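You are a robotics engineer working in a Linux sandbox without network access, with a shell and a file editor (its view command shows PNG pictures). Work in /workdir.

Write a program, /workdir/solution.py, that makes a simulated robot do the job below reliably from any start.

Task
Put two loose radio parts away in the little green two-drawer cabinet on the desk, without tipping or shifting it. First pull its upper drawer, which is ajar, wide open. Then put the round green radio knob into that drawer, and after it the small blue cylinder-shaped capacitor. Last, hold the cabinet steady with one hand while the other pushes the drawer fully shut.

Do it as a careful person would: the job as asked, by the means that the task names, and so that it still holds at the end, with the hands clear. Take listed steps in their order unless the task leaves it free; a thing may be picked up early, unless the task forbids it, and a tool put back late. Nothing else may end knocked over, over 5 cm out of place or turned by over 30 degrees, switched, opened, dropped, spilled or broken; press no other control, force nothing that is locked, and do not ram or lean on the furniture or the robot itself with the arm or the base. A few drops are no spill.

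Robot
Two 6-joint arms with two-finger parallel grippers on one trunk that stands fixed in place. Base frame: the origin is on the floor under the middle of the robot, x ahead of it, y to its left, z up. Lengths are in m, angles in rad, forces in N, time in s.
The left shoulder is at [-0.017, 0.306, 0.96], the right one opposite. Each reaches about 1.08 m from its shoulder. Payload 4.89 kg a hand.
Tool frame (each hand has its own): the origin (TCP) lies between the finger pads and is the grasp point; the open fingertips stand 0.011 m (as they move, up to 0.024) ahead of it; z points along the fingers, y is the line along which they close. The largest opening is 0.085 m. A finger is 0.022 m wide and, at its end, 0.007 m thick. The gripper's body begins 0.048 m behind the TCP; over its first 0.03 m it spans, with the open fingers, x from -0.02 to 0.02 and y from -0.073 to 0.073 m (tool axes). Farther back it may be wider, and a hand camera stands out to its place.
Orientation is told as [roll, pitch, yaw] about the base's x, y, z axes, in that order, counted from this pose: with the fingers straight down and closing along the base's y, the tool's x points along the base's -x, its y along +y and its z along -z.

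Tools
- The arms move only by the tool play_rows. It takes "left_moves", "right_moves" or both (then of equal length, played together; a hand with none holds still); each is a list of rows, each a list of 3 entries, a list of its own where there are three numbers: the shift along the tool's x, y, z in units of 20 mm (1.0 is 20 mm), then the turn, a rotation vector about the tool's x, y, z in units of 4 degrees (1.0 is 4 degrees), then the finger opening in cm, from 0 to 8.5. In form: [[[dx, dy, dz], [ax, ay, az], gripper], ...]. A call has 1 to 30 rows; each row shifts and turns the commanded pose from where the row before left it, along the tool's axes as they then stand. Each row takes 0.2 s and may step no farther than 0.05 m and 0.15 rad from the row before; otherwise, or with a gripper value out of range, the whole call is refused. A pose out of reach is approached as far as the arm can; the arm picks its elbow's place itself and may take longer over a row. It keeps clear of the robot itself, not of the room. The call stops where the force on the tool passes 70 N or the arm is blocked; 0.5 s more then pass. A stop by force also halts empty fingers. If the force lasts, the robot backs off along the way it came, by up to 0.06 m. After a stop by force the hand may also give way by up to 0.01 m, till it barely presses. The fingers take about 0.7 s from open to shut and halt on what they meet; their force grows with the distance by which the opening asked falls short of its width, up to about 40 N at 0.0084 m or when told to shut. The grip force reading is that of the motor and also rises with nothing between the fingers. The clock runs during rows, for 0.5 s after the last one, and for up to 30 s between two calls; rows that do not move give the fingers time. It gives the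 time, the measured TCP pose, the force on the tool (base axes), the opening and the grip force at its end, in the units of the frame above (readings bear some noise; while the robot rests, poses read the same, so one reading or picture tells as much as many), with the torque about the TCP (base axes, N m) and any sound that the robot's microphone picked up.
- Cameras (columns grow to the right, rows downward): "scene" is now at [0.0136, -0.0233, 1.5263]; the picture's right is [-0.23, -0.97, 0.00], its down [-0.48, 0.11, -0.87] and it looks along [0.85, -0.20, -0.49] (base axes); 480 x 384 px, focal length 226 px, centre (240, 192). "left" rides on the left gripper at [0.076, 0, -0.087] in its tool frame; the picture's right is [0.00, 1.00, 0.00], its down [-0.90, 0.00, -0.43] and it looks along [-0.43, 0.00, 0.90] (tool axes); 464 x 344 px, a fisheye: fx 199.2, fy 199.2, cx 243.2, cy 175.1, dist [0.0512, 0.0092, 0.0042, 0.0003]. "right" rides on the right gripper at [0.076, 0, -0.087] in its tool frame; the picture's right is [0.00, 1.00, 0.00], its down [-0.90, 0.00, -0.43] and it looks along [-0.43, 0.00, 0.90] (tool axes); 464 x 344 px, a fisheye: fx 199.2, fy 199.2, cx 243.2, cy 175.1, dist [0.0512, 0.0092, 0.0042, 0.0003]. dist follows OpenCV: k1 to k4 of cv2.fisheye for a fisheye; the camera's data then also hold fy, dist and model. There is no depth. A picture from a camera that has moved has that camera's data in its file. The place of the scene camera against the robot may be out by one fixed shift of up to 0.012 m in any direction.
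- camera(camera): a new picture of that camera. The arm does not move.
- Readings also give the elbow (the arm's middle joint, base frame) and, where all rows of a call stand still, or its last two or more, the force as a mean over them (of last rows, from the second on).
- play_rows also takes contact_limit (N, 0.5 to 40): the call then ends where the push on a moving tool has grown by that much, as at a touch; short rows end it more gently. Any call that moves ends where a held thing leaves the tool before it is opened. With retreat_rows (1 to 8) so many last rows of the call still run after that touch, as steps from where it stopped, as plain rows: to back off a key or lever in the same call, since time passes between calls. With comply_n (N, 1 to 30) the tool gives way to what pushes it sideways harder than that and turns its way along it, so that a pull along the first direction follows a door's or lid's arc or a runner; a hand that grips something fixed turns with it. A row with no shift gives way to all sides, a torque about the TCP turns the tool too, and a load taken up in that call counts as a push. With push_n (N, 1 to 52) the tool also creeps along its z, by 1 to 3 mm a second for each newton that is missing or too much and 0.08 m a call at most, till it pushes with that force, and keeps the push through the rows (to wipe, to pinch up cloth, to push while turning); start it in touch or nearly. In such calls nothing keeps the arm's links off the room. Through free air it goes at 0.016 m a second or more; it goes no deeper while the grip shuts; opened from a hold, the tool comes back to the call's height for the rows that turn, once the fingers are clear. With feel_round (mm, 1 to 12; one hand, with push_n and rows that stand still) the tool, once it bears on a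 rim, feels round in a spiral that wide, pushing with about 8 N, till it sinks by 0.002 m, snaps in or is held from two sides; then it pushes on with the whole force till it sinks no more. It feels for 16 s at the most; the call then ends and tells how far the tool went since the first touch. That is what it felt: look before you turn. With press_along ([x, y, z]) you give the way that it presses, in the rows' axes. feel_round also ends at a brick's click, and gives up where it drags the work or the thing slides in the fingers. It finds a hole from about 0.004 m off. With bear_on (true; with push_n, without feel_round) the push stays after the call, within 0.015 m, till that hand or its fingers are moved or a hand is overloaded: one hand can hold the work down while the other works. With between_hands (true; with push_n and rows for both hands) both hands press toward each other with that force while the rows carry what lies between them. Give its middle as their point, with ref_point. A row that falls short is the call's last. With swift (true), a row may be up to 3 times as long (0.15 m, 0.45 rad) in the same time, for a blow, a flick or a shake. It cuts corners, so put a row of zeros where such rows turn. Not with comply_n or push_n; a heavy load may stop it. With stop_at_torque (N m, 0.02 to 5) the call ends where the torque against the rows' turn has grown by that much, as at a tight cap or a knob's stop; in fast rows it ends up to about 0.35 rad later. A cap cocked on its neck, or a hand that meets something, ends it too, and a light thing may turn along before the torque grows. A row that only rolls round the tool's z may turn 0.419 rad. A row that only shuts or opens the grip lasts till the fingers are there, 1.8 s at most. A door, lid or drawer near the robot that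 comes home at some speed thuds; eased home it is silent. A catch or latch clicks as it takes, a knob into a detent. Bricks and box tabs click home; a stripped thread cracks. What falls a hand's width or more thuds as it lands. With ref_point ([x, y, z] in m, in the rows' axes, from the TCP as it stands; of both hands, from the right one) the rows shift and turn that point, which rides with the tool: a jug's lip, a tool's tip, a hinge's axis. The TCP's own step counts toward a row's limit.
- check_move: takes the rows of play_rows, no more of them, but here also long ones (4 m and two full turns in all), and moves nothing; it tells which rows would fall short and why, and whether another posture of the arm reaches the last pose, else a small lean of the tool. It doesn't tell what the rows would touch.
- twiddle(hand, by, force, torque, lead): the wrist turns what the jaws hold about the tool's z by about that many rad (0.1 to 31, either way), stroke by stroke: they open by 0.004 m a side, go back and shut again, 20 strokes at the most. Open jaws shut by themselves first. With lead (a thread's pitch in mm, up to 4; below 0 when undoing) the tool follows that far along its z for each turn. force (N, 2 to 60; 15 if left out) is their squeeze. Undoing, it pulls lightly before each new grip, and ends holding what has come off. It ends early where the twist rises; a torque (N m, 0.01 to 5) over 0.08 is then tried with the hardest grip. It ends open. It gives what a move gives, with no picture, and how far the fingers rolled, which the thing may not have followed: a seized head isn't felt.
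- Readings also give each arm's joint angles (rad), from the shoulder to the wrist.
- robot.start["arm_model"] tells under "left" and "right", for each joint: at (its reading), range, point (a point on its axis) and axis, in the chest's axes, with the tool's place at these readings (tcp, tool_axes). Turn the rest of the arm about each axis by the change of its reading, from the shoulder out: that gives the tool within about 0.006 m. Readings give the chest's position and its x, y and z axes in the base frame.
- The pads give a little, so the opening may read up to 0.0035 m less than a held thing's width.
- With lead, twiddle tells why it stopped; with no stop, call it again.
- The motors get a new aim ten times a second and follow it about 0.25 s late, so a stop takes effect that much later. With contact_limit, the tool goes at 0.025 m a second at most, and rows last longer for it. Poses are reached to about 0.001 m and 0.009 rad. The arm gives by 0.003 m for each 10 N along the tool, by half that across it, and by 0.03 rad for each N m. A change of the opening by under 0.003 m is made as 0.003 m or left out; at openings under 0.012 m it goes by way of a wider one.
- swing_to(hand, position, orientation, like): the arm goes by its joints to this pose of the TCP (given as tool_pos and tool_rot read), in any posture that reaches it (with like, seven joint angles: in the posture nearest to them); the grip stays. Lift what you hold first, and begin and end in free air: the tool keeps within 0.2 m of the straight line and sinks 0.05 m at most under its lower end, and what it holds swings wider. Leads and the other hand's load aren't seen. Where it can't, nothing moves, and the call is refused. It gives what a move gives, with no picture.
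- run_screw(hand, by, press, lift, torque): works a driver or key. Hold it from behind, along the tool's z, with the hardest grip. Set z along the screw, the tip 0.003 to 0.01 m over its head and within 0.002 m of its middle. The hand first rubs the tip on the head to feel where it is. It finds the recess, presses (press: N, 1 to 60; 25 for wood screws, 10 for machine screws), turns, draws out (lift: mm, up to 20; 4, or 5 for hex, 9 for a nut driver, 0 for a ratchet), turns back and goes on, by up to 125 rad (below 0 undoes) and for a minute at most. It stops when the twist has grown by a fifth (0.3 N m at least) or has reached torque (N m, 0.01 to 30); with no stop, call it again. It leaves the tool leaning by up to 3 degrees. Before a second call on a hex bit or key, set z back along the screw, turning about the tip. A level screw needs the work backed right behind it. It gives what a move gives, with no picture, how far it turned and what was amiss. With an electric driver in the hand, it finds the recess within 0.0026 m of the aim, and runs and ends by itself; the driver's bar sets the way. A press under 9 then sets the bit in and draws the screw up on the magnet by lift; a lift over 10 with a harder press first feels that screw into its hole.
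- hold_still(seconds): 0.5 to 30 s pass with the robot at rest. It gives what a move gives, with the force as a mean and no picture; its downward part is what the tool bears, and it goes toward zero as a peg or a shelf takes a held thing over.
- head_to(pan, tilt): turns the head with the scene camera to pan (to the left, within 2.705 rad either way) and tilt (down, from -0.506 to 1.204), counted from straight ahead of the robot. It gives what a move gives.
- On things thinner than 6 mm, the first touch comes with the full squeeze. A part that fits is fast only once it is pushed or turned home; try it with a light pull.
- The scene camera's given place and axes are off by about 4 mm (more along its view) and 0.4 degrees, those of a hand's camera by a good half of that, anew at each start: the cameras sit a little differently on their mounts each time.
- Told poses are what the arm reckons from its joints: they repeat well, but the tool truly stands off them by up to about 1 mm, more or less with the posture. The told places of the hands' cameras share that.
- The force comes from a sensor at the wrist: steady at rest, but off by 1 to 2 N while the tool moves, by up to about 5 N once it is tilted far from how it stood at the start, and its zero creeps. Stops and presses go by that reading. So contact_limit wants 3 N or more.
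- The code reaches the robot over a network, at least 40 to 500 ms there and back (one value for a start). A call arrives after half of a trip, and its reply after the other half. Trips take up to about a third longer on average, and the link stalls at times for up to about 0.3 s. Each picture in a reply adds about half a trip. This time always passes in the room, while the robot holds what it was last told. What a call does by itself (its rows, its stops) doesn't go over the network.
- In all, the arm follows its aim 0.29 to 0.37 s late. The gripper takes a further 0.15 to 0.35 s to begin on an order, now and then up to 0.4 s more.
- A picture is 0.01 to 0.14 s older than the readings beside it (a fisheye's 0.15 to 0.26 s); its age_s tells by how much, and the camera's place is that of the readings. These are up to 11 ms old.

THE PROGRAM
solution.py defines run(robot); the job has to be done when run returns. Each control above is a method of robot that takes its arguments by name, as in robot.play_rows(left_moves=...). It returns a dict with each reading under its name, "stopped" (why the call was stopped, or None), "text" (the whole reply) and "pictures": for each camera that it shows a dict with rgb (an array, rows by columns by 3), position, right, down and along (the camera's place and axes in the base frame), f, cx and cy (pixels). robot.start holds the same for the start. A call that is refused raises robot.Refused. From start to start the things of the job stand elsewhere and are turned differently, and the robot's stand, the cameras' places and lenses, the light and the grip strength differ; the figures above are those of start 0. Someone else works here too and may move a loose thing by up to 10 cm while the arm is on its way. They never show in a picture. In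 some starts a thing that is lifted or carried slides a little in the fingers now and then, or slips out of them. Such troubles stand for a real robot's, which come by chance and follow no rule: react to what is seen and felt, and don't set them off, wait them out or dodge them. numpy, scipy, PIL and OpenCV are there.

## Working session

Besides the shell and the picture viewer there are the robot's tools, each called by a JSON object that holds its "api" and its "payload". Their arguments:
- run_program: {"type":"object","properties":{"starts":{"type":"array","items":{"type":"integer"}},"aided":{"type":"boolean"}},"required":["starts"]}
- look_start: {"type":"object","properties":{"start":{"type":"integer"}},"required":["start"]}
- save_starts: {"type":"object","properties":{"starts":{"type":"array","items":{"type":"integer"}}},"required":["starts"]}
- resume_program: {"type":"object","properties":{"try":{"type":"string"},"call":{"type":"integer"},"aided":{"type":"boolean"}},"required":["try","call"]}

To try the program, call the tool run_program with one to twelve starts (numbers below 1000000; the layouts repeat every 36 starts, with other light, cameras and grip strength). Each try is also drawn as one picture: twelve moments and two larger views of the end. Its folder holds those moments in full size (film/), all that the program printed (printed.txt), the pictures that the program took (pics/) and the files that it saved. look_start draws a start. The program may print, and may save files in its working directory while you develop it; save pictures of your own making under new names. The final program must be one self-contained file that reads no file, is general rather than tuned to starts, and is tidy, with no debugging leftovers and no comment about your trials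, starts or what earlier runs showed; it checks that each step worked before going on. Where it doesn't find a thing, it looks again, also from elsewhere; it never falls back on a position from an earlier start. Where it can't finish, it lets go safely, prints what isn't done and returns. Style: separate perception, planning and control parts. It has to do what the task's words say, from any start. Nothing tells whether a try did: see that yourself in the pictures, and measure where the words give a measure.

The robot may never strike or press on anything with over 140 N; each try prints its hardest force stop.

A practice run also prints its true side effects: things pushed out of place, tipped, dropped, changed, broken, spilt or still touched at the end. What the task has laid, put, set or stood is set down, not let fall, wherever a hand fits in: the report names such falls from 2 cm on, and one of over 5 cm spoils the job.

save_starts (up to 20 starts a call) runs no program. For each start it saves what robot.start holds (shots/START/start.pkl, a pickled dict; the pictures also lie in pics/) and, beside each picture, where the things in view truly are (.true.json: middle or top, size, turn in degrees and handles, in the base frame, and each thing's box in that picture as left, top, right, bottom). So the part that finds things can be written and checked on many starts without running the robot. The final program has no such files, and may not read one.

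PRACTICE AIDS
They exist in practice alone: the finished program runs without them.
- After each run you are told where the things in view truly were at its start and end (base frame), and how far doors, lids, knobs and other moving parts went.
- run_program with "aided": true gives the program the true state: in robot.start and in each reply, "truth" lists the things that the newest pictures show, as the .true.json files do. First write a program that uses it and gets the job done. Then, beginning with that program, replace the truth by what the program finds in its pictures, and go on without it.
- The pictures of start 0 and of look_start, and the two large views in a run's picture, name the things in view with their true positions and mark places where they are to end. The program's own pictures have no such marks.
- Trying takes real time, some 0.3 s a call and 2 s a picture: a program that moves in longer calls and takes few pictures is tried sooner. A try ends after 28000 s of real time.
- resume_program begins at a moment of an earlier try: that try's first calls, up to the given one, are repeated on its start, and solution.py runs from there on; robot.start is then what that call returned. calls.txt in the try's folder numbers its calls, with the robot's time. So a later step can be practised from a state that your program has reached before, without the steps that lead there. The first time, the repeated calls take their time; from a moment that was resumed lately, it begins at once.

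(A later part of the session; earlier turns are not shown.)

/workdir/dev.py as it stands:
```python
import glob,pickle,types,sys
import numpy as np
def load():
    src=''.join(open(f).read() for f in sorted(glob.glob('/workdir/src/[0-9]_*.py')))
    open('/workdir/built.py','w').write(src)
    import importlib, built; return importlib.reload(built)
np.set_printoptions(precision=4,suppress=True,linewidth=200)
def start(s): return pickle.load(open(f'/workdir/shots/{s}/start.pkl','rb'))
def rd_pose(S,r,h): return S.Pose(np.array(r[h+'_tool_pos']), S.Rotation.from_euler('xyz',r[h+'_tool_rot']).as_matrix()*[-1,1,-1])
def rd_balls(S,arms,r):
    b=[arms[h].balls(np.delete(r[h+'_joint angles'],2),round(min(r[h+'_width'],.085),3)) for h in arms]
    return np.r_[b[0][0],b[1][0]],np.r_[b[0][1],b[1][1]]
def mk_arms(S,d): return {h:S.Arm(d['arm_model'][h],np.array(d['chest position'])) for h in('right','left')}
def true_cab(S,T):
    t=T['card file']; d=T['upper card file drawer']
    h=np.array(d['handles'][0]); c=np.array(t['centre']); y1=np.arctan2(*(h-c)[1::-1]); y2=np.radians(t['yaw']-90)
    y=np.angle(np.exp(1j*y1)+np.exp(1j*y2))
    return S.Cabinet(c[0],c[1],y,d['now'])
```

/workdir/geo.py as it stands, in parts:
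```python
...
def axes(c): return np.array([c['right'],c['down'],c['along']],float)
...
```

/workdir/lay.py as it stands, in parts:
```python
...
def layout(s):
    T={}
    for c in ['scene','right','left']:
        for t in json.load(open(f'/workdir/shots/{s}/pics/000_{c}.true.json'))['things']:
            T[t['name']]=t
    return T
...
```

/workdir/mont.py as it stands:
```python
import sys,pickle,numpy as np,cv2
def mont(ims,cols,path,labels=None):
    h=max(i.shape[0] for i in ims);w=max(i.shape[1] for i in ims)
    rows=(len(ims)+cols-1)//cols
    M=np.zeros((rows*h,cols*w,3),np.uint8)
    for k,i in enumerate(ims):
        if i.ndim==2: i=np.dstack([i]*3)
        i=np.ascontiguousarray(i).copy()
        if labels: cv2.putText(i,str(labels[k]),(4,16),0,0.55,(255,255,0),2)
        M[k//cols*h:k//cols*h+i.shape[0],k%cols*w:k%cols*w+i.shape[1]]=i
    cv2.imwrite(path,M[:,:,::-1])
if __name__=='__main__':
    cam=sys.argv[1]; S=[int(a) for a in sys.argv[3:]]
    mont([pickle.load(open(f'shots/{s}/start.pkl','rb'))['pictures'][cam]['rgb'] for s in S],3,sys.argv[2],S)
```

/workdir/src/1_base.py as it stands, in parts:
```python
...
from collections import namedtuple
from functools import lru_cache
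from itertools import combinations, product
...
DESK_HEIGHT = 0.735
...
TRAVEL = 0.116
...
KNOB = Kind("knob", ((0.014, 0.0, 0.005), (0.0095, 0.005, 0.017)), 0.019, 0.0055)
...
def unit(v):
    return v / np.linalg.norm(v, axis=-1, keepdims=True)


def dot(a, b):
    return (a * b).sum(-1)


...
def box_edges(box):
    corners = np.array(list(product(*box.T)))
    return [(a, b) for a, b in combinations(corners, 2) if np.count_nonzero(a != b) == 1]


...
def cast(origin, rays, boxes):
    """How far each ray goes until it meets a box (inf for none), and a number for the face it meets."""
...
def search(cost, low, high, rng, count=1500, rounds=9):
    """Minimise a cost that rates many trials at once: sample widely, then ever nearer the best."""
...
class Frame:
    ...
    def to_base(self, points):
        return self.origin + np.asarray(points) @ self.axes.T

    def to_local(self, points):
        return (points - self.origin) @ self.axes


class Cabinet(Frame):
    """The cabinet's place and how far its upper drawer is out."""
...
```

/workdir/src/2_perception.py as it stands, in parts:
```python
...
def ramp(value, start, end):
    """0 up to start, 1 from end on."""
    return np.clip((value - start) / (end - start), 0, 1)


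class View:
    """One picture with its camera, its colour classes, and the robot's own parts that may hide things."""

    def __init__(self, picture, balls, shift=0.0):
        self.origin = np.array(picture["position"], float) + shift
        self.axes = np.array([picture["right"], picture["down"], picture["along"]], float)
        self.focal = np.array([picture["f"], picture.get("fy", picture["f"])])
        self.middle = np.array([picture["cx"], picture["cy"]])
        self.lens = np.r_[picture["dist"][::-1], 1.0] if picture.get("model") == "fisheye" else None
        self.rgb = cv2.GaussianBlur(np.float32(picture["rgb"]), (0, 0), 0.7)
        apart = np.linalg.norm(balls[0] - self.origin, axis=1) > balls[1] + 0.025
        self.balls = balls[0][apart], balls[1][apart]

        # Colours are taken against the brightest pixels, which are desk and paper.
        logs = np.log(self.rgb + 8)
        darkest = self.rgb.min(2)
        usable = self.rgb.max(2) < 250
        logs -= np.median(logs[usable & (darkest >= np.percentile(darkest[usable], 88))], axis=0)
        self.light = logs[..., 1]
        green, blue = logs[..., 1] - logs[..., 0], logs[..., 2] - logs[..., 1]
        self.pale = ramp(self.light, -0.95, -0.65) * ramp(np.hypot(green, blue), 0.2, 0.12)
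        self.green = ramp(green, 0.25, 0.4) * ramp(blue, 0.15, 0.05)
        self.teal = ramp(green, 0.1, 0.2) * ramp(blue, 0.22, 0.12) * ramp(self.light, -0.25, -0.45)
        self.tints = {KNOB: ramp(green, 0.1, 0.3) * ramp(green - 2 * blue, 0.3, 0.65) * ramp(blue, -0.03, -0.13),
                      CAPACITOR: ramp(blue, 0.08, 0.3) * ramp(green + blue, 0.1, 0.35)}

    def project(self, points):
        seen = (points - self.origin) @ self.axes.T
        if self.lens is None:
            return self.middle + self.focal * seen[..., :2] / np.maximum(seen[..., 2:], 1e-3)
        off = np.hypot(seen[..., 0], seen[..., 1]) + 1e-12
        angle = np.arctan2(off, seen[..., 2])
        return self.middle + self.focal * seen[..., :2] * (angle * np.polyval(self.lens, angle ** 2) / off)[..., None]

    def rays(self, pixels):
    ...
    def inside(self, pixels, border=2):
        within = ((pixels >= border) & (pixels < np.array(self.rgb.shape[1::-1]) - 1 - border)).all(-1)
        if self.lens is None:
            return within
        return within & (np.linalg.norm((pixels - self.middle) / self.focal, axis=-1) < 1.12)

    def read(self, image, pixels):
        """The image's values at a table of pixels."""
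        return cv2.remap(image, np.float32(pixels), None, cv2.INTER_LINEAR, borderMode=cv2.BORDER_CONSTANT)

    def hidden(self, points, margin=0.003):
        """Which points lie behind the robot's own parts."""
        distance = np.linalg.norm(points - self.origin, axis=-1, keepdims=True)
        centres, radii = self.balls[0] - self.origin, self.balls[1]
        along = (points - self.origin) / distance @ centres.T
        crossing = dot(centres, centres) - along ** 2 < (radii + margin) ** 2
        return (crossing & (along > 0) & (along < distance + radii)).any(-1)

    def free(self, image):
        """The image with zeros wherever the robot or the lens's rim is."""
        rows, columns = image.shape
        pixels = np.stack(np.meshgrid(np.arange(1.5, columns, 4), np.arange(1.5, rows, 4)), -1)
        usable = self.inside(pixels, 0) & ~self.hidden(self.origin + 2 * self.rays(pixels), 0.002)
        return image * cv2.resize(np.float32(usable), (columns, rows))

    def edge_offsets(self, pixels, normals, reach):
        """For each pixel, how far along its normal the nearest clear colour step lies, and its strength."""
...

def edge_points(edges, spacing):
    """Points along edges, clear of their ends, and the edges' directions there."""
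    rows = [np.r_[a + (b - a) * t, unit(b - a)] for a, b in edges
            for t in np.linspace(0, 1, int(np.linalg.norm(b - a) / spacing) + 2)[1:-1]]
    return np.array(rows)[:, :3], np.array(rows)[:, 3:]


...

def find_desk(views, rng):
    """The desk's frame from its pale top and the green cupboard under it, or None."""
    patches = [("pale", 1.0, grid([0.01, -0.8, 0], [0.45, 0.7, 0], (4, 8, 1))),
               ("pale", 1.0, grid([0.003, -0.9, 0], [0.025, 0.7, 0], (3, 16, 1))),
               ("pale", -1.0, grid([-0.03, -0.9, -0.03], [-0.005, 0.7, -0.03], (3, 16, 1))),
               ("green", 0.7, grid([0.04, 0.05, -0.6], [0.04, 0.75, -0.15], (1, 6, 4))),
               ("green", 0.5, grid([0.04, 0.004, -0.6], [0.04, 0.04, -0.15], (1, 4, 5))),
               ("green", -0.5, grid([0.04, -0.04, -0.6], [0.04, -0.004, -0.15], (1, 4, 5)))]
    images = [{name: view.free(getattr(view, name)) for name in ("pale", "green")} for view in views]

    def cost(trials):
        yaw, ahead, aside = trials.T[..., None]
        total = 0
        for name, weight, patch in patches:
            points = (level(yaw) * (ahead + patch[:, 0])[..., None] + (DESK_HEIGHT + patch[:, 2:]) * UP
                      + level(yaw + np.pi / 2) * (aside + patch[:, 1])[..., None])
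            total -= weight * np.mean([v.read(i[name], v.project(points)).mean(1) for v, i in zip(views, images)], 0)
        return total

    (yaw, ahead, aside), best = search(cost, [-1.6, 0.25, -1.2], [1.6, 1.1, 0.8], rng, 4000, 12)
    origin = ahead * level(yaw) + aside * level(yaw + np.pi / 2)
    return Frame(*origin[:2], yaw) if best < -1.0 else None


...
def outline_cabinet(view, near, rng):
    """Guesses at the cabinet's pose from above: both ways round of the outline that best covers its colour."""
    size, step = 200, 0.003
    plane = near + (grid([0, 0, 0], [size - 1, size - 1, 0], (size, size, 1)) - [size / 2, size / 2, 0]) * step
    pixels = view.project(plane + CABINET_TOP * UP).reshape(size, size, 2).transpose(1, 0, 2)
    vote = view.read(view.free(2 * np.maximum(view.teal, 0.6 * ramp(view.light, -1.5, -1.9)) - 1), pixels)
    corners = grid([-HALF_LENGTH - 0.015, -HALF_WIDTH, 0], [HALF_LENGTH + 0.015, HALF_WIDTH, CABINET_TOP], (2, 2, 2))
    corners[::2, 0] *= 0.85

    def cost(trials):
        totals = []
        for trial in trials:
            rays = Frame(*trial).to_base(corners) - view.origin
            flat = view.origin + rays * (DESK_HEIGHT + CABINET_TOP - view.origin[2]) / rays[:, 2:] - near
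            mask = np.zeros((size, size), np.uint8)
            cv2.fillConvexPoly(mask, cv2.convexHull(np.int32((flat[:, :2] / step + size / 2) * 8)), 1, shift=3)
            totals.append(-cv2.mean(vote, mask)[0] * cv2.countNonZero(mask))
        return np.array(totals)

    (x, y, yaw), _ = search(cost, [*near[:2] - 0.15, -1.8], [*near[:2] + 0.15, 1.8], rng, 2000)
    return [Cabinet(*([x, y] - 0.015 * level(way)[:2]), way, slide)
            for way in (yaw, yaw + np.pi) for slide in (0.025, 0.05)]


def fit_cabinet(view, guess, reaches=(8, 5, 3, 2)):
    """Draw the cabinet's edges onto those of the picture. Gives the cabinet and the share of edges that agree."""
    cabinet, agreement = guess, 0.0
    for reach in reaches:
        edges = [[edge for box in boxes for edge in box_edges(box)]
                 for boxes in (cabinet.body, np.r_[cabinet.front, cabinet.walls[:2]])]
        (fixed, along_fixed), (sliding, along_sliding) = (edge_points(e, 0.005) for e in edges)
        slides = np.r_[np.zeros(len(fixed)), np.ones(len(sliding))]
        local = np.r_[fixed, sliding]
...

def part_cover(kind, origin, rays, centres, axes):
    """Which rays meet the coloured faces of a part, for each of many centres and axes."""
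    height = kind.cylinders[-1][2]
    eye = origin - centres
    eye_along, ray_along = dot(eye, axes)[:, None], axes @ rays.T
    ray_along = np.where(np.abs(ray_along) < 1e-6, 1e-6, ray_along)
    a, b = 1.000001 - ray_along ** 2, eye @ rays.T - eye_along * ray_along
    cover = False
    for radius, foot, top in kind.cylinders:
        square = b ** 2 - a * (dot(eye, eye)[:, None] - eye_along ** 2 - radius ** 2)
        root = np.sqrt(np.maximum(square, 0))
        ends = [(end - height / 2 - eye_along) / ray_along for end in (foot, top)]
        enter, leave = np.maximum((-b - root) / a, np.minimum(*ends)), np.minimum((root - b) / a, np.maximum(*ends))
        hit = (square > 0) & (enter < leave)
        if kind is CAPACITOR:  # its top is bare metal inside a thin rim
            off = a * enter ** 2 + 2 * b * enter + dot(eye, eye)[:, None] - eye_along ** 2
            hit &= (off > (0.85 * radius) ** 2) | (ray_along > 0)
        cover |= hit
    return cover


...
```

View /workdir/v/a.png

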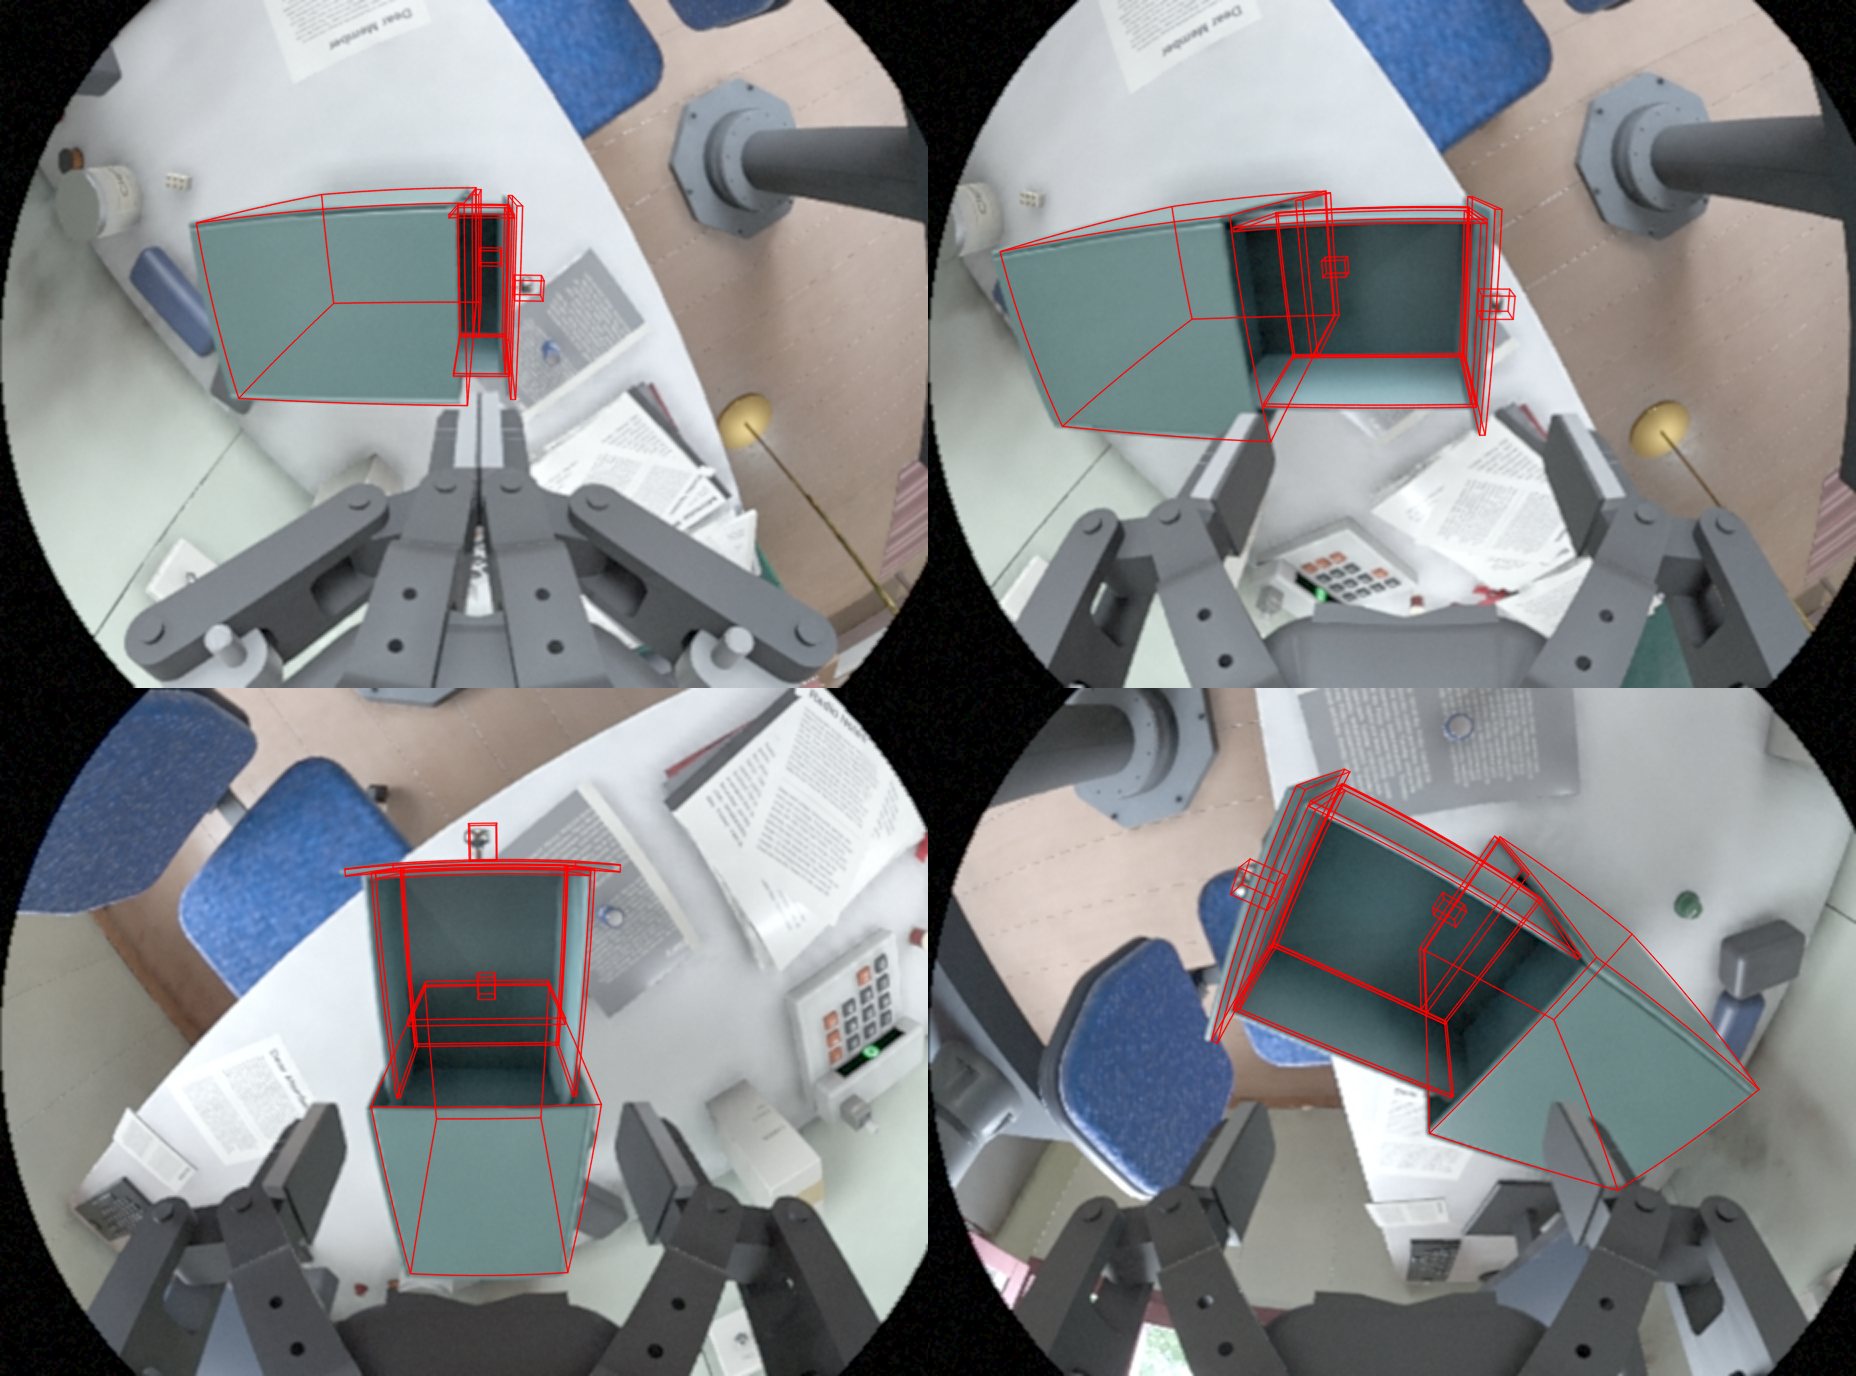

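```bash
cd /workdir && python - <<'EOF'
import re
p='src/2_perception.py'; s=open(p).read()
# view: mount correction
s=s.replace('''    def __init__(self, picture, balls, shift=0.0):
        self.origin = np.array(picture["position"], float) + shift
        self.axes = np.array([picture["right"], picture["down"], picture["along"]], float)
''','''    def __init__(self, picture, balls):
        self.origin = np.array(picture["position"], float)
        self.axes = np.array([picture["right"], picture["down"], picture["along"]], float)
''')
s=s.replace('''        self.tints = {KNOB''','''        self.cabinet = np.maximum(self.teal, 0.6 * ramp(self.light, -1.5, -1.9))
        self.tints = {KNOB''')
s=s.replace('''    def project(self, points):
''','''    def remounted(self, mount):
        """The same picture with the camera shifted and turned (three numbers each, in its own axes)."""
        view = copy(self)
        view.origin = self.origin + mount[:3] @ self.axes
        view.axes = Rotation.from_rotvec(mount[3:]).as_matrix() @ self.axes
        return view

    def project(self, points):
''')
a=s.index('def edge_points('); b=s.index('def find_desk(')
s=s[:a]+s[b:]
s=s.replace("view.free(2 * np.maximum(view.teal, 0.6 * ramp(view.light, -1.5, -1.9)) - 1)","view.free(2 * view.cabinet - 1)")
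a=s.index('def fit_cabinet('); b=s.index('def part_cover(')
s=s[:a]+'''class Edges:
    """The points on the cabinet's edges that a view should show, with their normals in the picture."""

    def __init__(self, view, cabinet):
        moving = np.r_[cabinet.front, cabinet.walls[:2]]
        table = np.array([np.r_[a + (b - a) * t, unit(b - a), slides]
                          for slides, boxes in enumerate((cabinet.body, moving)) for box in boxes for a, b in box_edges(box)
                          for t in np.linspace(0, 1, int(np.linalg.norm(b - a) / 0.005) + 2)[1:-1]])
        local, eye = table[:, :3], cabinet.to_local(view.origin)
        points = cabinet.to_base(local)
        pixels = view.project(points)
        normals = unit(view.project(cabinet.to_base(local + 0.001 * table[:, 3:6])) - pixels)[:, ::-1] * [1, -1]
        behind, ahead = (cast(eye, view.rays(pixels + side * normals) @ cabinet.axes, cabinet.sheets)[1] for side in (-1.2, 1.2))
        use = ((cast(eye, unit(local - eye), cabinet.boxes)[0] > np.linalg.norm(local - eye, axis=1) - 0.001)
               & (behind != ahead) & view.inside(pixels, 4) & ~view.hidden(points, 0.004))
        self.slides, self.pixels = table[use, 6], pixels[use]
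        self.local = local[use] - np.outer(self.slides * cabinet.slide, [1, 0, 0])
        self.normals = np.where(behind[:, None] < 0, -normals, normals)[use]
        self.outline = ((behind < 0) | (ahead < 0))[use]

    def points(self, state):
        """Where they are for a cabinet's state (x, y, yaw, slide), or for many."""
        x, y, yaw, slide = np.moveaxis(state, -1, 0)[..., None]
        out, across = self.local[:, 0] + self.slides * slide, self.local[:, 1]
        flat = x + out * np.cos(yaw) - across * np.sin(yaw), y + out * np.sin(yaw) + across * np.cos(yaw)
        return np.stack([*flat, np.broadcast_to(DESK_HEIGHT + self.local[:, 2], out.shape)], -1)


def settle_cabinet(view, guess, rng, span=(0.016, 0.016, 0.12, 0.016)):
    """Move a guess to where the outline has the cabinet's colour inside, and the inner edges show."""
    edges = Edges(view, guess)
    if len(edges.local) < 40:
        return guess
    relief = np.sqrt(cv2.GaussianBlur(view.rgb[..., 1], (0, 0), 1.0))

    def cost(trials):
        pixels = view.project(edges.points(trials))

        def step(image, reach):
            return view.read(image, pixels - reach * edges.normals) - view.read(image, pixels + reach * edges.normals)

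        colour = (step(view.cabinet, 1.5) + step(view.cabinet, 4)) * edges.outline
        return -(colour + np.tanh(np.abs(step(relief, 1.2)))).mean(1)

    state, _ = search(cost, guess.state - span, guess.state + span, rng, 400, 7)
    return Cabinet(*state[:3], np.clip(state[3], 0, TRAVEL))


def fit_cabinet(views, guess, mount_spread=(1e-5, 1e-5)):
    """Draw the cabinet's edges onto those in the pictures.

    Given some spread (shift, turn), the mount of the camera that took them all is fitted as well.
    Gives the cabinet, the mount, and the share of edges that agree in the worst picture.
    """
    start, spread = np.r_[guess.state, np.zeros(6)], np.r_[0.01, 0.01, 0.1, 0.01, np.repeat(mount_spread, 3)]
    state = start
    for reach in (4, 3, 2) if len(views) == 1 else (6, 5, 4, 3, 2):
        matches = []
        for view in views:
            edges = Edges(view.remounted(state[4:]), Cabinet(*state[:4]))
            if len(edges.local) < 40:
                return guess, start[4:], 0.0
            offsets, strength = view.edge_offsets(edges.pixels, edges.normals, reach)
            matches.append((view, edges, edges.pixels + offsets[:, None] * edges.normals, strength))

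        def gaps(trial):
            return [dot(view.remounted(trial[4:]).project(edges.points(trial[:4])) - found, edges.normals)
                    for view, edges, found, _ in matches]

        weight = np.concatenate([ramp(strength, 1.5, 12) * np.where(edges.outline, 1.0, 0.7) for _, edges, _, strength in matches])
        state = least_squares(lambda trial: np.r_[weight * np.concatenate(gaps(trial)), (trial - start) / spread], state,
                              loss="soft_l1", f_scale=reach / 6, x_scale=spread, xtol=1e-4, ftol=1e-4).x
    agreement = min(np.average((np.abs(gap) < 1.2) & (strength > 2.5), weights=np.where(edges.outline, 1.0, 0.4))
                    for gap, (_, edges, _, strength) in zip(gaps(state), matches))
    return Cabinet(*state[:3], np.clip(state[3], -0.002, TRAVEL + 0.002)), state[4:], agreement


'''+s[b:]
open(p,'w').write(s)
p='src/1_base.py'; s=open(p).read()
s=s.replace("from functools import","from copy import copy\nfrom functools import")
open(p,'w').write(s)
EOF
cat > t_close.py <<'EOF'
from dev import *
import lay,time,geo
from mont import mont
S=load(); rng=np.random.default_rng(0); ims=[]
for run,s,groups in (('005_start4',4,[(4,5,6,7),(4,5,6),(5,6,7)]),('005_start13',13,[(4,5,6,7),(4,5,6),(5,6,7)]),('007_start4',4,[(3,4,9)])):
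  d=start(s); arms=mk_arms(S,d); sh=pickle.load(open(f'runs/{run}/shots.pkl','rb'))
  def e(cab): return np.r_[tc.to_local(cab.origin)[:2]*1e3,np.degrees((cab.yaw-tc.yaw+np.pi)%(2*np.pi)-np.pi),(cab.slide-tc.slide)*1e3].round(1)
  V=[S.View(p,rd_balls(S,arms,r)) for c,p,T,r in sh]
  for g in groups:
    tc=true_cab(S,sh[g[0]][2]); t=time.time()
    cab=S.settle_cabinet(V[g[0]],S.Cabinet(*(tc.state+rng.normal(size=4)*[.004,.004,.03,.004])),rng)
    cab,m,a=S.fit_cabinet([V[i] for i in g],cab,(0.001,0.002))
    print(run,g,e(cab),(m*1e3).round(1),'%.2f'%a,'%.1fs'%(time.time()-t))
    if g==groups[0]: M=m
  for i,(c,p,T,r) in enumerate(sh):
        if c!='right': continue
        tc=true_cab(S,T); t=time.time(); o=[]
        for v in (V[i],V[i].remounted(M)):
            c0=S.settle_cabinet(v,S.Cabinet(*(tc.state+rng.normal(size=4)*[.005,.005,.04,.005])),rng)
            cab,_,a=S.fit_cabinet([v],c0); o+=[e(c0),e(cab),'%.2f |'%a]
        print('  ',i,*o,'%.1fs'%(time.time()-t))
EOF
python t_close.py
```

```text
005_start4 (4, 5, 6, 7) [-0.3  0.   0.3  0.1] [-1.4  0.3 -0.6  2.5 -0.8  0.3] 0.79 0.7s
005_start4 (4, 5, 6) [-0.7  0.4  0.3  0.5] [-1.9  0.1 -1.   2.8 -1.6 -0.2] 0.79 0.5s
005_start4 (5, 6, 7) [-0.6 -0.3  0.3  0.3] [-0.7  0.9 -0.8  0.4  0.2  0.8] 0.80 0.5s
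   0 [ 1.9  0.1  0.7 -2.4] [ 1.6  1.5  0.5 -1.7] 0.83 | [ 0.1 -1.   0.2 -1.7] [ 0.1  0.7  0.5 -1.3] 0.85 | 0.3s
   1 [ 0.4 -0.7 -0.1 -1.1] [ 1.4  1.1  0.5 -1.4] 0.86 | [-1.1 -0.8  0.1  0.4] [-0.5  0.   0.3 -0.1] 0.84 | 0.3s
   2 [ 2.9 -0.8 -1.  -3.3] [ 2.7 -1.2 -1.7 -2.5] 0.56 | [-1.4 -1.4 -0.3  0.1] [-0.4  0.3  0.2 -0.5] 0.79 | 0.3s
   3 [ 0.8 -0.5  0.3 -0.1] [ 1.4  0.6  0.  -1. ] 0.86 | [-0.8 -1.3  0.2  0.4] [-0.3 -0.1 -0.  -0.2] 0.84 | 0.3s
   4 [ 0.8  0.7  0.4 -1.7] [ 1.6  1.1  0.5 -3.2] 0.82 | [-1.  -0.4  0.5 -0.8] [-0.1  0.2  0.5 -2.4] 0.83 | 0.3s
   5 [ 3.2 -1.   0.3 -3.5] [ 0.4 -0.9  0.  -0.4] 0.85 | [-1.8  0.5  0.1  0. ] [-1.2  0.3  0.1  0.6] 0.87 | 0.3s
   6 [-11.4  -0.1   0.1   0. ] [-17.2  -0.9   0.2   2. ] 0.69 | [-8.4 -0.2  0.2  0. ] [ 0.1 -0.3  0.3 -6.9] 0.71 | 0.3s
   7 [ 0.  -1.3  0.1 -1.3] [ 0.  -1.1  0.2 -1.1] 0.83 | [-0.8 -0.6  0.3  0. ] [ 0.1 -0.1  0.2 -0.1] 0.83 | 0.3s
   8 [ 0.5 -0.2  0.  -0.8] [ 1.4  0.8 -0.1 -1.1] 0.78 | [-1.2 -1.1 -0.   2.8] [-0.4 -0.2 -0.2 -0.3] 0.80 | 0.3s
005_start13 (4, 5, 6, 7) [-0.7 -0.2  0.2  0.3] [ 0.8 -0.4  2.2 -0.1 -9.2 -0.2] 0.83 1.1s
005_start13 (4, 5, 6) [-1.   1.  -0.3  0.8] [ 0.8 -0.3  1.7  0.  -8.1 -8.2] 0.84 0.6s
005_start13 (5, 6, 7) [-1.  -0.4  0.1  0.9] [ 1.7  0.2  2.  -3.  -7.1  0. ] 0.86 0.5s
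   0 [-7.3 -0.6  0.3  3.2] [-6.6  0.6  0.   2.3] 0.83 | [-1.8 -0.6  0.1  0.6] [-1.   0.5  0.5 -0.5] 0.82 | 0.3s
   1 [-8.4 -0.7 -0.1  4.9] [-8.  -0.1 -0.3  4.5] 0.78 | [-2.  -0.6  0.3  0.5] [-1.3  0.1  0.4  0. ] 0.77 | 0.2s
   2 [-7.2 -1.2 -0.2  4.2] [-7.7 -0.4 -0.5  4.7] 0.67 | [-1.  -0.7  0.7  0.1] [-0.9  0.1  0.5  0.1] 0.77 | 0.2s
   3 [-8.4 -1.  -0.5  5.7] [-8.6 -0.3 -0.6  5.8] 0.71 | [-1.8 -0.8  0.2  0.5] [-1.8 -0.3  0.1  0.7] 0.73 | 0.2s
   4 [-7.5 -0.8 -0.1  3.8] [-8.8  0.   0.1  5.8] 0.78 | [-2.8 -1.   0.2  2. ] [-0.6 -0.3  0.3  0.3] 0.87 | 0.3s
   5 [-3.5  2.8 -0.   3.6] [-1.6  3.1  0.1  2. ] 0.86 | [-2.3  0.1 -0.1  1.9] [-1.2 -0.2  0.3  1. ] 0.93 | 0.3s
   6 [-4.2  3.9 -0.5  2.8] [-3.6  3.1 -0.2  2. ] 0.82 | [-5.2  0.8 -0.4  3.8] [-0.5  0.3 -0.2  0. ] 0.89 | 0.3s
   7 [ 0.7  1.2 -0.1  2. ] [ 1.2  1.5 -0.2  2.1] 0.81 | [-1.2 -0.5  0.1  0.5] [-0.4 -0.2  0.2  0.6] 0.86 | 0.3s
   8 [-10.4  -0.6   0.2   3.3] [-8.3 -0.3  0.1  3.6] 0.81 | [-2.3 -0.4  0.7 -2. ] [-1.6 -0.3  0.4  0. ] 0.84 | 0.3s
007_start4 (3, 4, 9) [ 0.3  1.9  0.2 -1.8] [-2.7  2.4 -0.3 -2.3 -1.3  0.9] 0.79 0.4s
   3 [ 3.3  0.6  0.2 -5.6] [ 2.7  1.1  0.5 -5.6] 0.94 | [ 2.5  2.7  0.2 10. ] [ 0.6  2.   0.2 10. ] 0.95 | 0.2s
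   4 [ 2.8 -1.2 -0.2 -9.2] [ 1.6 -0.7 -0.  -9.2] 0.86 | [  1.4   1.9  -0.3 -11.1] [  0.3   1.9   0.2 -11.1] 0.98 | 0.2s
   5 [ 1.2  0.2 -0.1  8.9] [ 0.2 -0.1  0.2  8.9] 0.77 | [ 1.6  4.7 -0.2 -0.9] [ 0.9  2.8  0.1 -0.9] 1.00 | 0.2s
   6 [-3.3 -6.3  2.8  6.1] [-3.3 -6.3  2.8  6.1] 0.00 | [2.9 5.2 0.4 4.3] [2.9 5.2 0.4 4.3] 0.00 | 0.1s
   7 [-10.8  -8.4   2.    7.1] [-10.8  -8.4   2.    7.1] 0.00 | [-0.1 -2.2  0.7 -5.2] [-0.1 -2.2  0.7 -5.2] 0.00 | 0.1s
   8 [ 1.7  7.2 -2.6  0.5] [ 1.7  7.2 -2.6  0.5] 0.00 | [ 6.8  2.8 -0.8  2.8] [ 6.8  2.8 -0.8  2.8] 0.00 | 0.1s
   9 [ 0.5 -0.6  1.9 -3.4] [ 1.5  0.6  0.3 -1.5] 0.81 | [-1.8  0.6  1.7 -3.9] [-0.6  1.9  0.4 -1.3] 0.79 | 0.3s
```

```bash
cd /workdir && python - <<'EOF'
from dev import *
import lay
S=load()
for s in range(36):
    d=start(s); o=[]
    for h in('right','left'):
        p=d['pictures'][h]; P=rd_pose(S,d,h)
        o+=[(P.axes.T@(p['position']-P.point)).round(3),(P.axes.T@p['along']).round(2),p['f'],P.point.round(2)]
    T=lay.layout(s)
    print(s,*o,[k for k in('radio knob','capacitor') if k not in T])
EOF
grep -h -o "w 0.*" runs/00[56]*/printed.txt | grep -v None | head; grep -h "stop" runs/00[56]*/calls.txt | head -5
```

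```text
0 [ 0.076  0.    -0.086] [-0.43  0.    0.9 ] 199.2 [ 0.47 -0.43  1.18] [ 0.076  0.    -0.087] [-0.43 -0.    0.9 ] 199.2 [0.39 0.04 1.24] ['capacitor']
1 [ 0.076 -0.    -0.086] [-0.43 -0.    0.9 ] 199.2 [ 0.56 -0.42  1.21] [ 0.075 -0.001 -0.087] [-0.43 -0.    0.9 ] 199.2 [0.47 0.05 1.17] []
2 [ 0.076  0.    -0.086] [-0.43  0.    0.9 ] 199.2 [ 0.51 -0.46  1.22] [ 0.076 -0.001 -0.087] [-0.43  0.    0.9 ] 199.2 [ 0.47 -0.01  1.15] []
3 [ 0.075 -0.    -0.086] [-0.43 -0.    0.9 ] 199.2 [ 0.51 -0.55  1.15] [ 0.076  0.001 -0.087] [-0.43 -0.    0.9 ] 199.2 [ 0.39 -0.02  1.21] ['radio knob']
4 [ 0.076 -0.    -0.087] [-0.43 -0.    0.9 ] 199.2 [ 0.41 -0.55  1.18] [ 0.075  0.    -0.087] [-0.43 -0.    0.9 ] 199.2 [ 0.38 -0.06  1.19] []
5 [ 0.076  0.    -0.087] [-0.43 -0.    0.9 ] 199.2 [ 0.45 -0.33  1.19] [ 0.076 -0.    -0.087] [-0.43 -0.    0.9 ] 199.2 [0.47 0.08 1.19] []
6 [ 0.076 -0.    -0.087] [-0.43 -0.    0.9 ] 199.2 [ 0.44 -0.16  1.24] [ 0.075 -0.001 -0.087] [-0.43  0.    0.9 ] 199.2 [0.5  0.25 1.23] ['radio knob', 'capacitor']
7 [ 0.075  0.    -0.086] [-0.43 -0.    0.9 ] 199.2 [0.39 0.03 1.24] [ 0.076  0.    -0.087] [-0.43  0.    0.9 ] 199.2 [0.48 0.45 1.14] []
8 [ 0.076 -0.    -0.087] [-0.43 -0.    0.9 ] 199.2 [ 0.44 -0.43  1.25] [ 0.075 -0.    -0.087] [-0.43 -0.    0.9 ] 199.2 [0.39 0.03 1.2 ] ['radio knob']
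9 [ 0.076  0.    -0.087] [-0.43  0.    0.9 ] 199.2 [ 0.48 -0.3   1.2 ] [ 0.076 -0.001 -0.087] [-0.43  0.    0.9 ] 199.2 [0.38 0.07 1.22] ['radio knob']
10 [ 0.076  0.    -0.087] [-0.43  0.    0.9 ] 199.2 [ 0.44 -0.35  1.17] [ 0.076 -0.    -0.087] [-0.43  0.    0.9 ] 199.2 [0.38 0.07 1.22] []
11 [ 0.076  0.    -0.086] [-0.43 -0.    0.9 ] 199.2 [ 0.46 -0.48  1.21] [ 0.075 -0.    -0.087] [-0.43 -0.    0.9 ] 199.2 [ 0.39 -0.01  1.22] ['radio knob']
12 [ 0.076 -0.    -0.086] [-0.43 -0.    0.9 ] 199.2 [ 0.53 -0.52  1.16] [ 0.075 -0.    -0.087] [-0.43 -0.    0.9 ] 199.2 [ 0.39 -0.01  1.2 ] ['radio knob']
13 [ 0.076 -0.    -0.087] [-0.43 -0.    0.9 ] 199.2 [ 0.45 -0.33  1.19] [ 0.075 -0.    -0.087] [-0.43 -0.    0.9 ] 199.2 [0.39 0.04 1.23] ['radio knob']
14 [ 0.076 -0.    -0.086] [-0.43  0.    0.9 ] 199.2 [ 0.32 -0.46  1.19] [ 0.076  0.001 -0.087] [-0.43 -0.    0.9 ] 199.2 [ 0.39 -0.03  1.22] ['radio knob']
15 [ 0.076  0.    -0.086] [-0.43  0.    0.9 ] 199.2 [ 0.54 -0.49  1.17] [ 0.076  0.    -0.087] [-0.43  0.    0.9 ] 199.2 [0.47 0.06 1.17] []
16 [ 0.076 -0.    -0.087] [-0.43  0.    0.9 ] 199.2 [ 0.39 -0.47  1.16] [ 0.076 -0.    -0.087] [-0.43  0.    0.9 ] 199.2 [ 0.38 -0.06  1.18] []
17 [ 0.076  0.    -0.087] [-0.43 -0.    0.9 ] 199.2 [ 0.47 -0.53  1.14] [ 0.076 -0.    -0.087] [-0.43 -0.    0.9 ] 199.2 [ 0.39 -0.    1.23] ['radio knob']
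18 [ 0.075 -0.    -0.086] [-0.43  0.    0.9 ] 199.2 [ 0.44 -0.34  1.14] [ 0.075  0.001 -0.087] [-0.43  0.    0.9 ] 199.2 [0.39 0.03 1.19] []
19 [ 0.076 -0.    -0.086] [-0.43 -0.    0.9 ] 199.2 [ 0.44 -0.51  1.22] [ 0.076 -0.001 -0.087] [-0.43  0.    0.9 ] 199.2 [ 0.38 -0.06  1.23] []
20 [ 0.075 -0.    -0.087] [-0.43  0.    0.9 ] 199.2 [ 0.48 -0.35  1.22] [ 0.075  0.    -0.087] [-0.43  0.    0.9 ] 199.2 [0.39 0.04 1.18] []
21 [ 0.076  0.    -0.087] [-0.43  0.    0.9 ] 199.2 [ 0.49 -0.39  1.24] [ 0.076  0.    -0.087] [-0.43 -0.    0.9 ] 199.2 [0.47 0.05 1.15] ['radio knob']
22 [ 0.076  0.    -0.086] [-0.43  0.    0.9 ] 199.2 [ 0.48 -0.48  1.17] [ 0.076 -0.001 -0.087] [-0.43  0.    0.9 ] 199.2 [ 0.39 -0.02  1.23] ['radio knob']
23 [ 0.075 -0.    -0.087] [-0.43  0.    0.9 ] 199.2 [ 0.47 -0.06  1.18] [ 0.076  0.    -0.087] [-0.43 -0.    0.9 ] 199.2 [0.47 0.3  1.21] []
24 [ 0.075  0.    -0.086] [-0.43 -0.    0.9 ] 199.2 [ 0.35 -0.44  1.17] [ 0.076  0.001 -0.087] [-0.43 -0.    0.9 ] 199.2 [ 0.47 -0.03  1.17] []
25 [ 0.075  0.    -0.087] [-0.43  0.    0.9 ] 199.2 [ 0.42 -0.48  1.2 ] [ 0.076  0.    -0.087] [-0.43  0.    0.9 ] 199.2 [ 0.47 -0.04  1.15] []
26 [ 0.076 -0.    -0.086] [-0.43 -0.    0.9 ] 199.2 [ 0.45 -0.34  1.23] [ 0.076 -0.    -0.087] [-0.43 -0.    0.9 ] 199.2 [0.46 0.1  1.2 ] ['radio knob']
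27 [ 0.076  0.    -0.087] [-0.43  0.    0.9 ] 199.2 [ 0.44 -0.5   1.19] [ 0.076  0.    -0.087] [-0.43  0.    0.9 ] 199.2 [ 0.47 -0.04  1.16] []
28 [ 0.076 -0.    -0.087] [-0.43  0.    0.9 ] 199.2 [ 0.44 -0.47  1.21] [ 0.075 -0.    -0.087] [-0.43 -0.    0.9 ] 199.2 [0.39 0.01 1.18] []
29 [ 0.075  0.001 -0.086] [-0.43  0.    0.9 ] 199.2 [ 0.44 -0.35  1.18] [ 0.076  0.    -0.087] [-0.43 -0.    0.9 ] 199.2 [0.47 0.03 1.14] []
30 [ 0.076 -0.    -0.086] [-0.43 -0.    0.9 ] 199.2 [ 0.35 -0.49  1.2 ] [ 0.075 -0.001 -0.087] [-0.43 -0.    0.9 ] 199.2 [ 0.38 -0.05  1.18] []
31 [ 0.076  0.    -0.086] [-0.43 -0.    0.9 ] 199.2 [ 0.48 -0.47  1.24] [ 0.076  0.    -0.087] [-0.43 -0.    0.9 ] 199.2 [ 0.47 -0.    1.15] []
32 [ 0.076 -0.    -0.087] [-0.43  0.    0.9 ] 199.2 [ 0.54 -0.55  1.19] [ 0.076 -0.001 -0.087] [-0.43  0.    0.9 ] 199.2 [ 0.39 -0.02  1.22] []
33 [ 0.076 -0.    -0.087] [-0.43 -0.    0.9 ] 199.2 [ 0.42 -0.43  1.19] [ 0.075 -0.    -0.087] [-0.43 -0.    0.9 ] 199.2 [0.47 0.02 1.17] ['radio knob']
34 [ 0.076  0.    -0.087] [-0.43  0.    0.9 ] 199.2 [ 0.46 -0.46  1.21] [ 0.076 -0.    -0.087] [-0.43 -0.    0.9 ] 199.2 [ 0.39 -0.04  1.19] []
35 [ 0.076  0.    -0.086] [-0.43  0.    0.9 ] 199.2 [ 0.43 -0.36  1.19] [ 0.077  0.001 -0.087] [-0.43  0.    0.9 ] 199.2 [0.39 0.01 1.25] []
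w 0.0068 0.1 stopped in row 5 (right hand): the force on the tool passed its limit at 79 N (the readings are from after the stop); the commanded pose is now the measured one [('heard', 'thud')]
w 0.0 0.1 stopped in row 5 (right hand): the force on the tool changed by as much as was asked; the commanded pose now lies on the row's line, as far along as the tool got []
w 0.0 0.1 stopped in row 3 (right hand): the force on the tool changed by as much as was asked; the commanded pose now lies on the row's line, as far along as the tool got []
w 0.0 0.1 stopped in row 3 (right hand): the force on the tool changed by as much as was asked; the commanded pose now lies on the row's line, as far along as the tool got []
w 0.0 0.1 stopped in row 3 (right hand): the force on the tool changed by as much as was asked; the commanded pose now lies on the row's line, as far along as the tool got []
w 0.0072 0.0 stopped in row 6 (right hand): the force on the tool passed its limit at 78 N (the readings are from after the stop); the commanded pose is now the measured one [('heard', 'thud')]
w 0.0 0.2 stopped in row 3 (right hand): the force on the tool changed by as much as was asked; the commanded pose now lies on the row's line, as far along as the tool got []
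w 0.0 0.1 stopped in row 2 (right hand): the force on the tool changed by as much as was asked; the commanded pose now lies on the row's line, as far along as the tool got []
w 0.0 0.1 stopped in row 2 (right hand): the force on the tool changed by as much as was asked; the commanded pose now lies on the row's line, as far along as the tool got []
```

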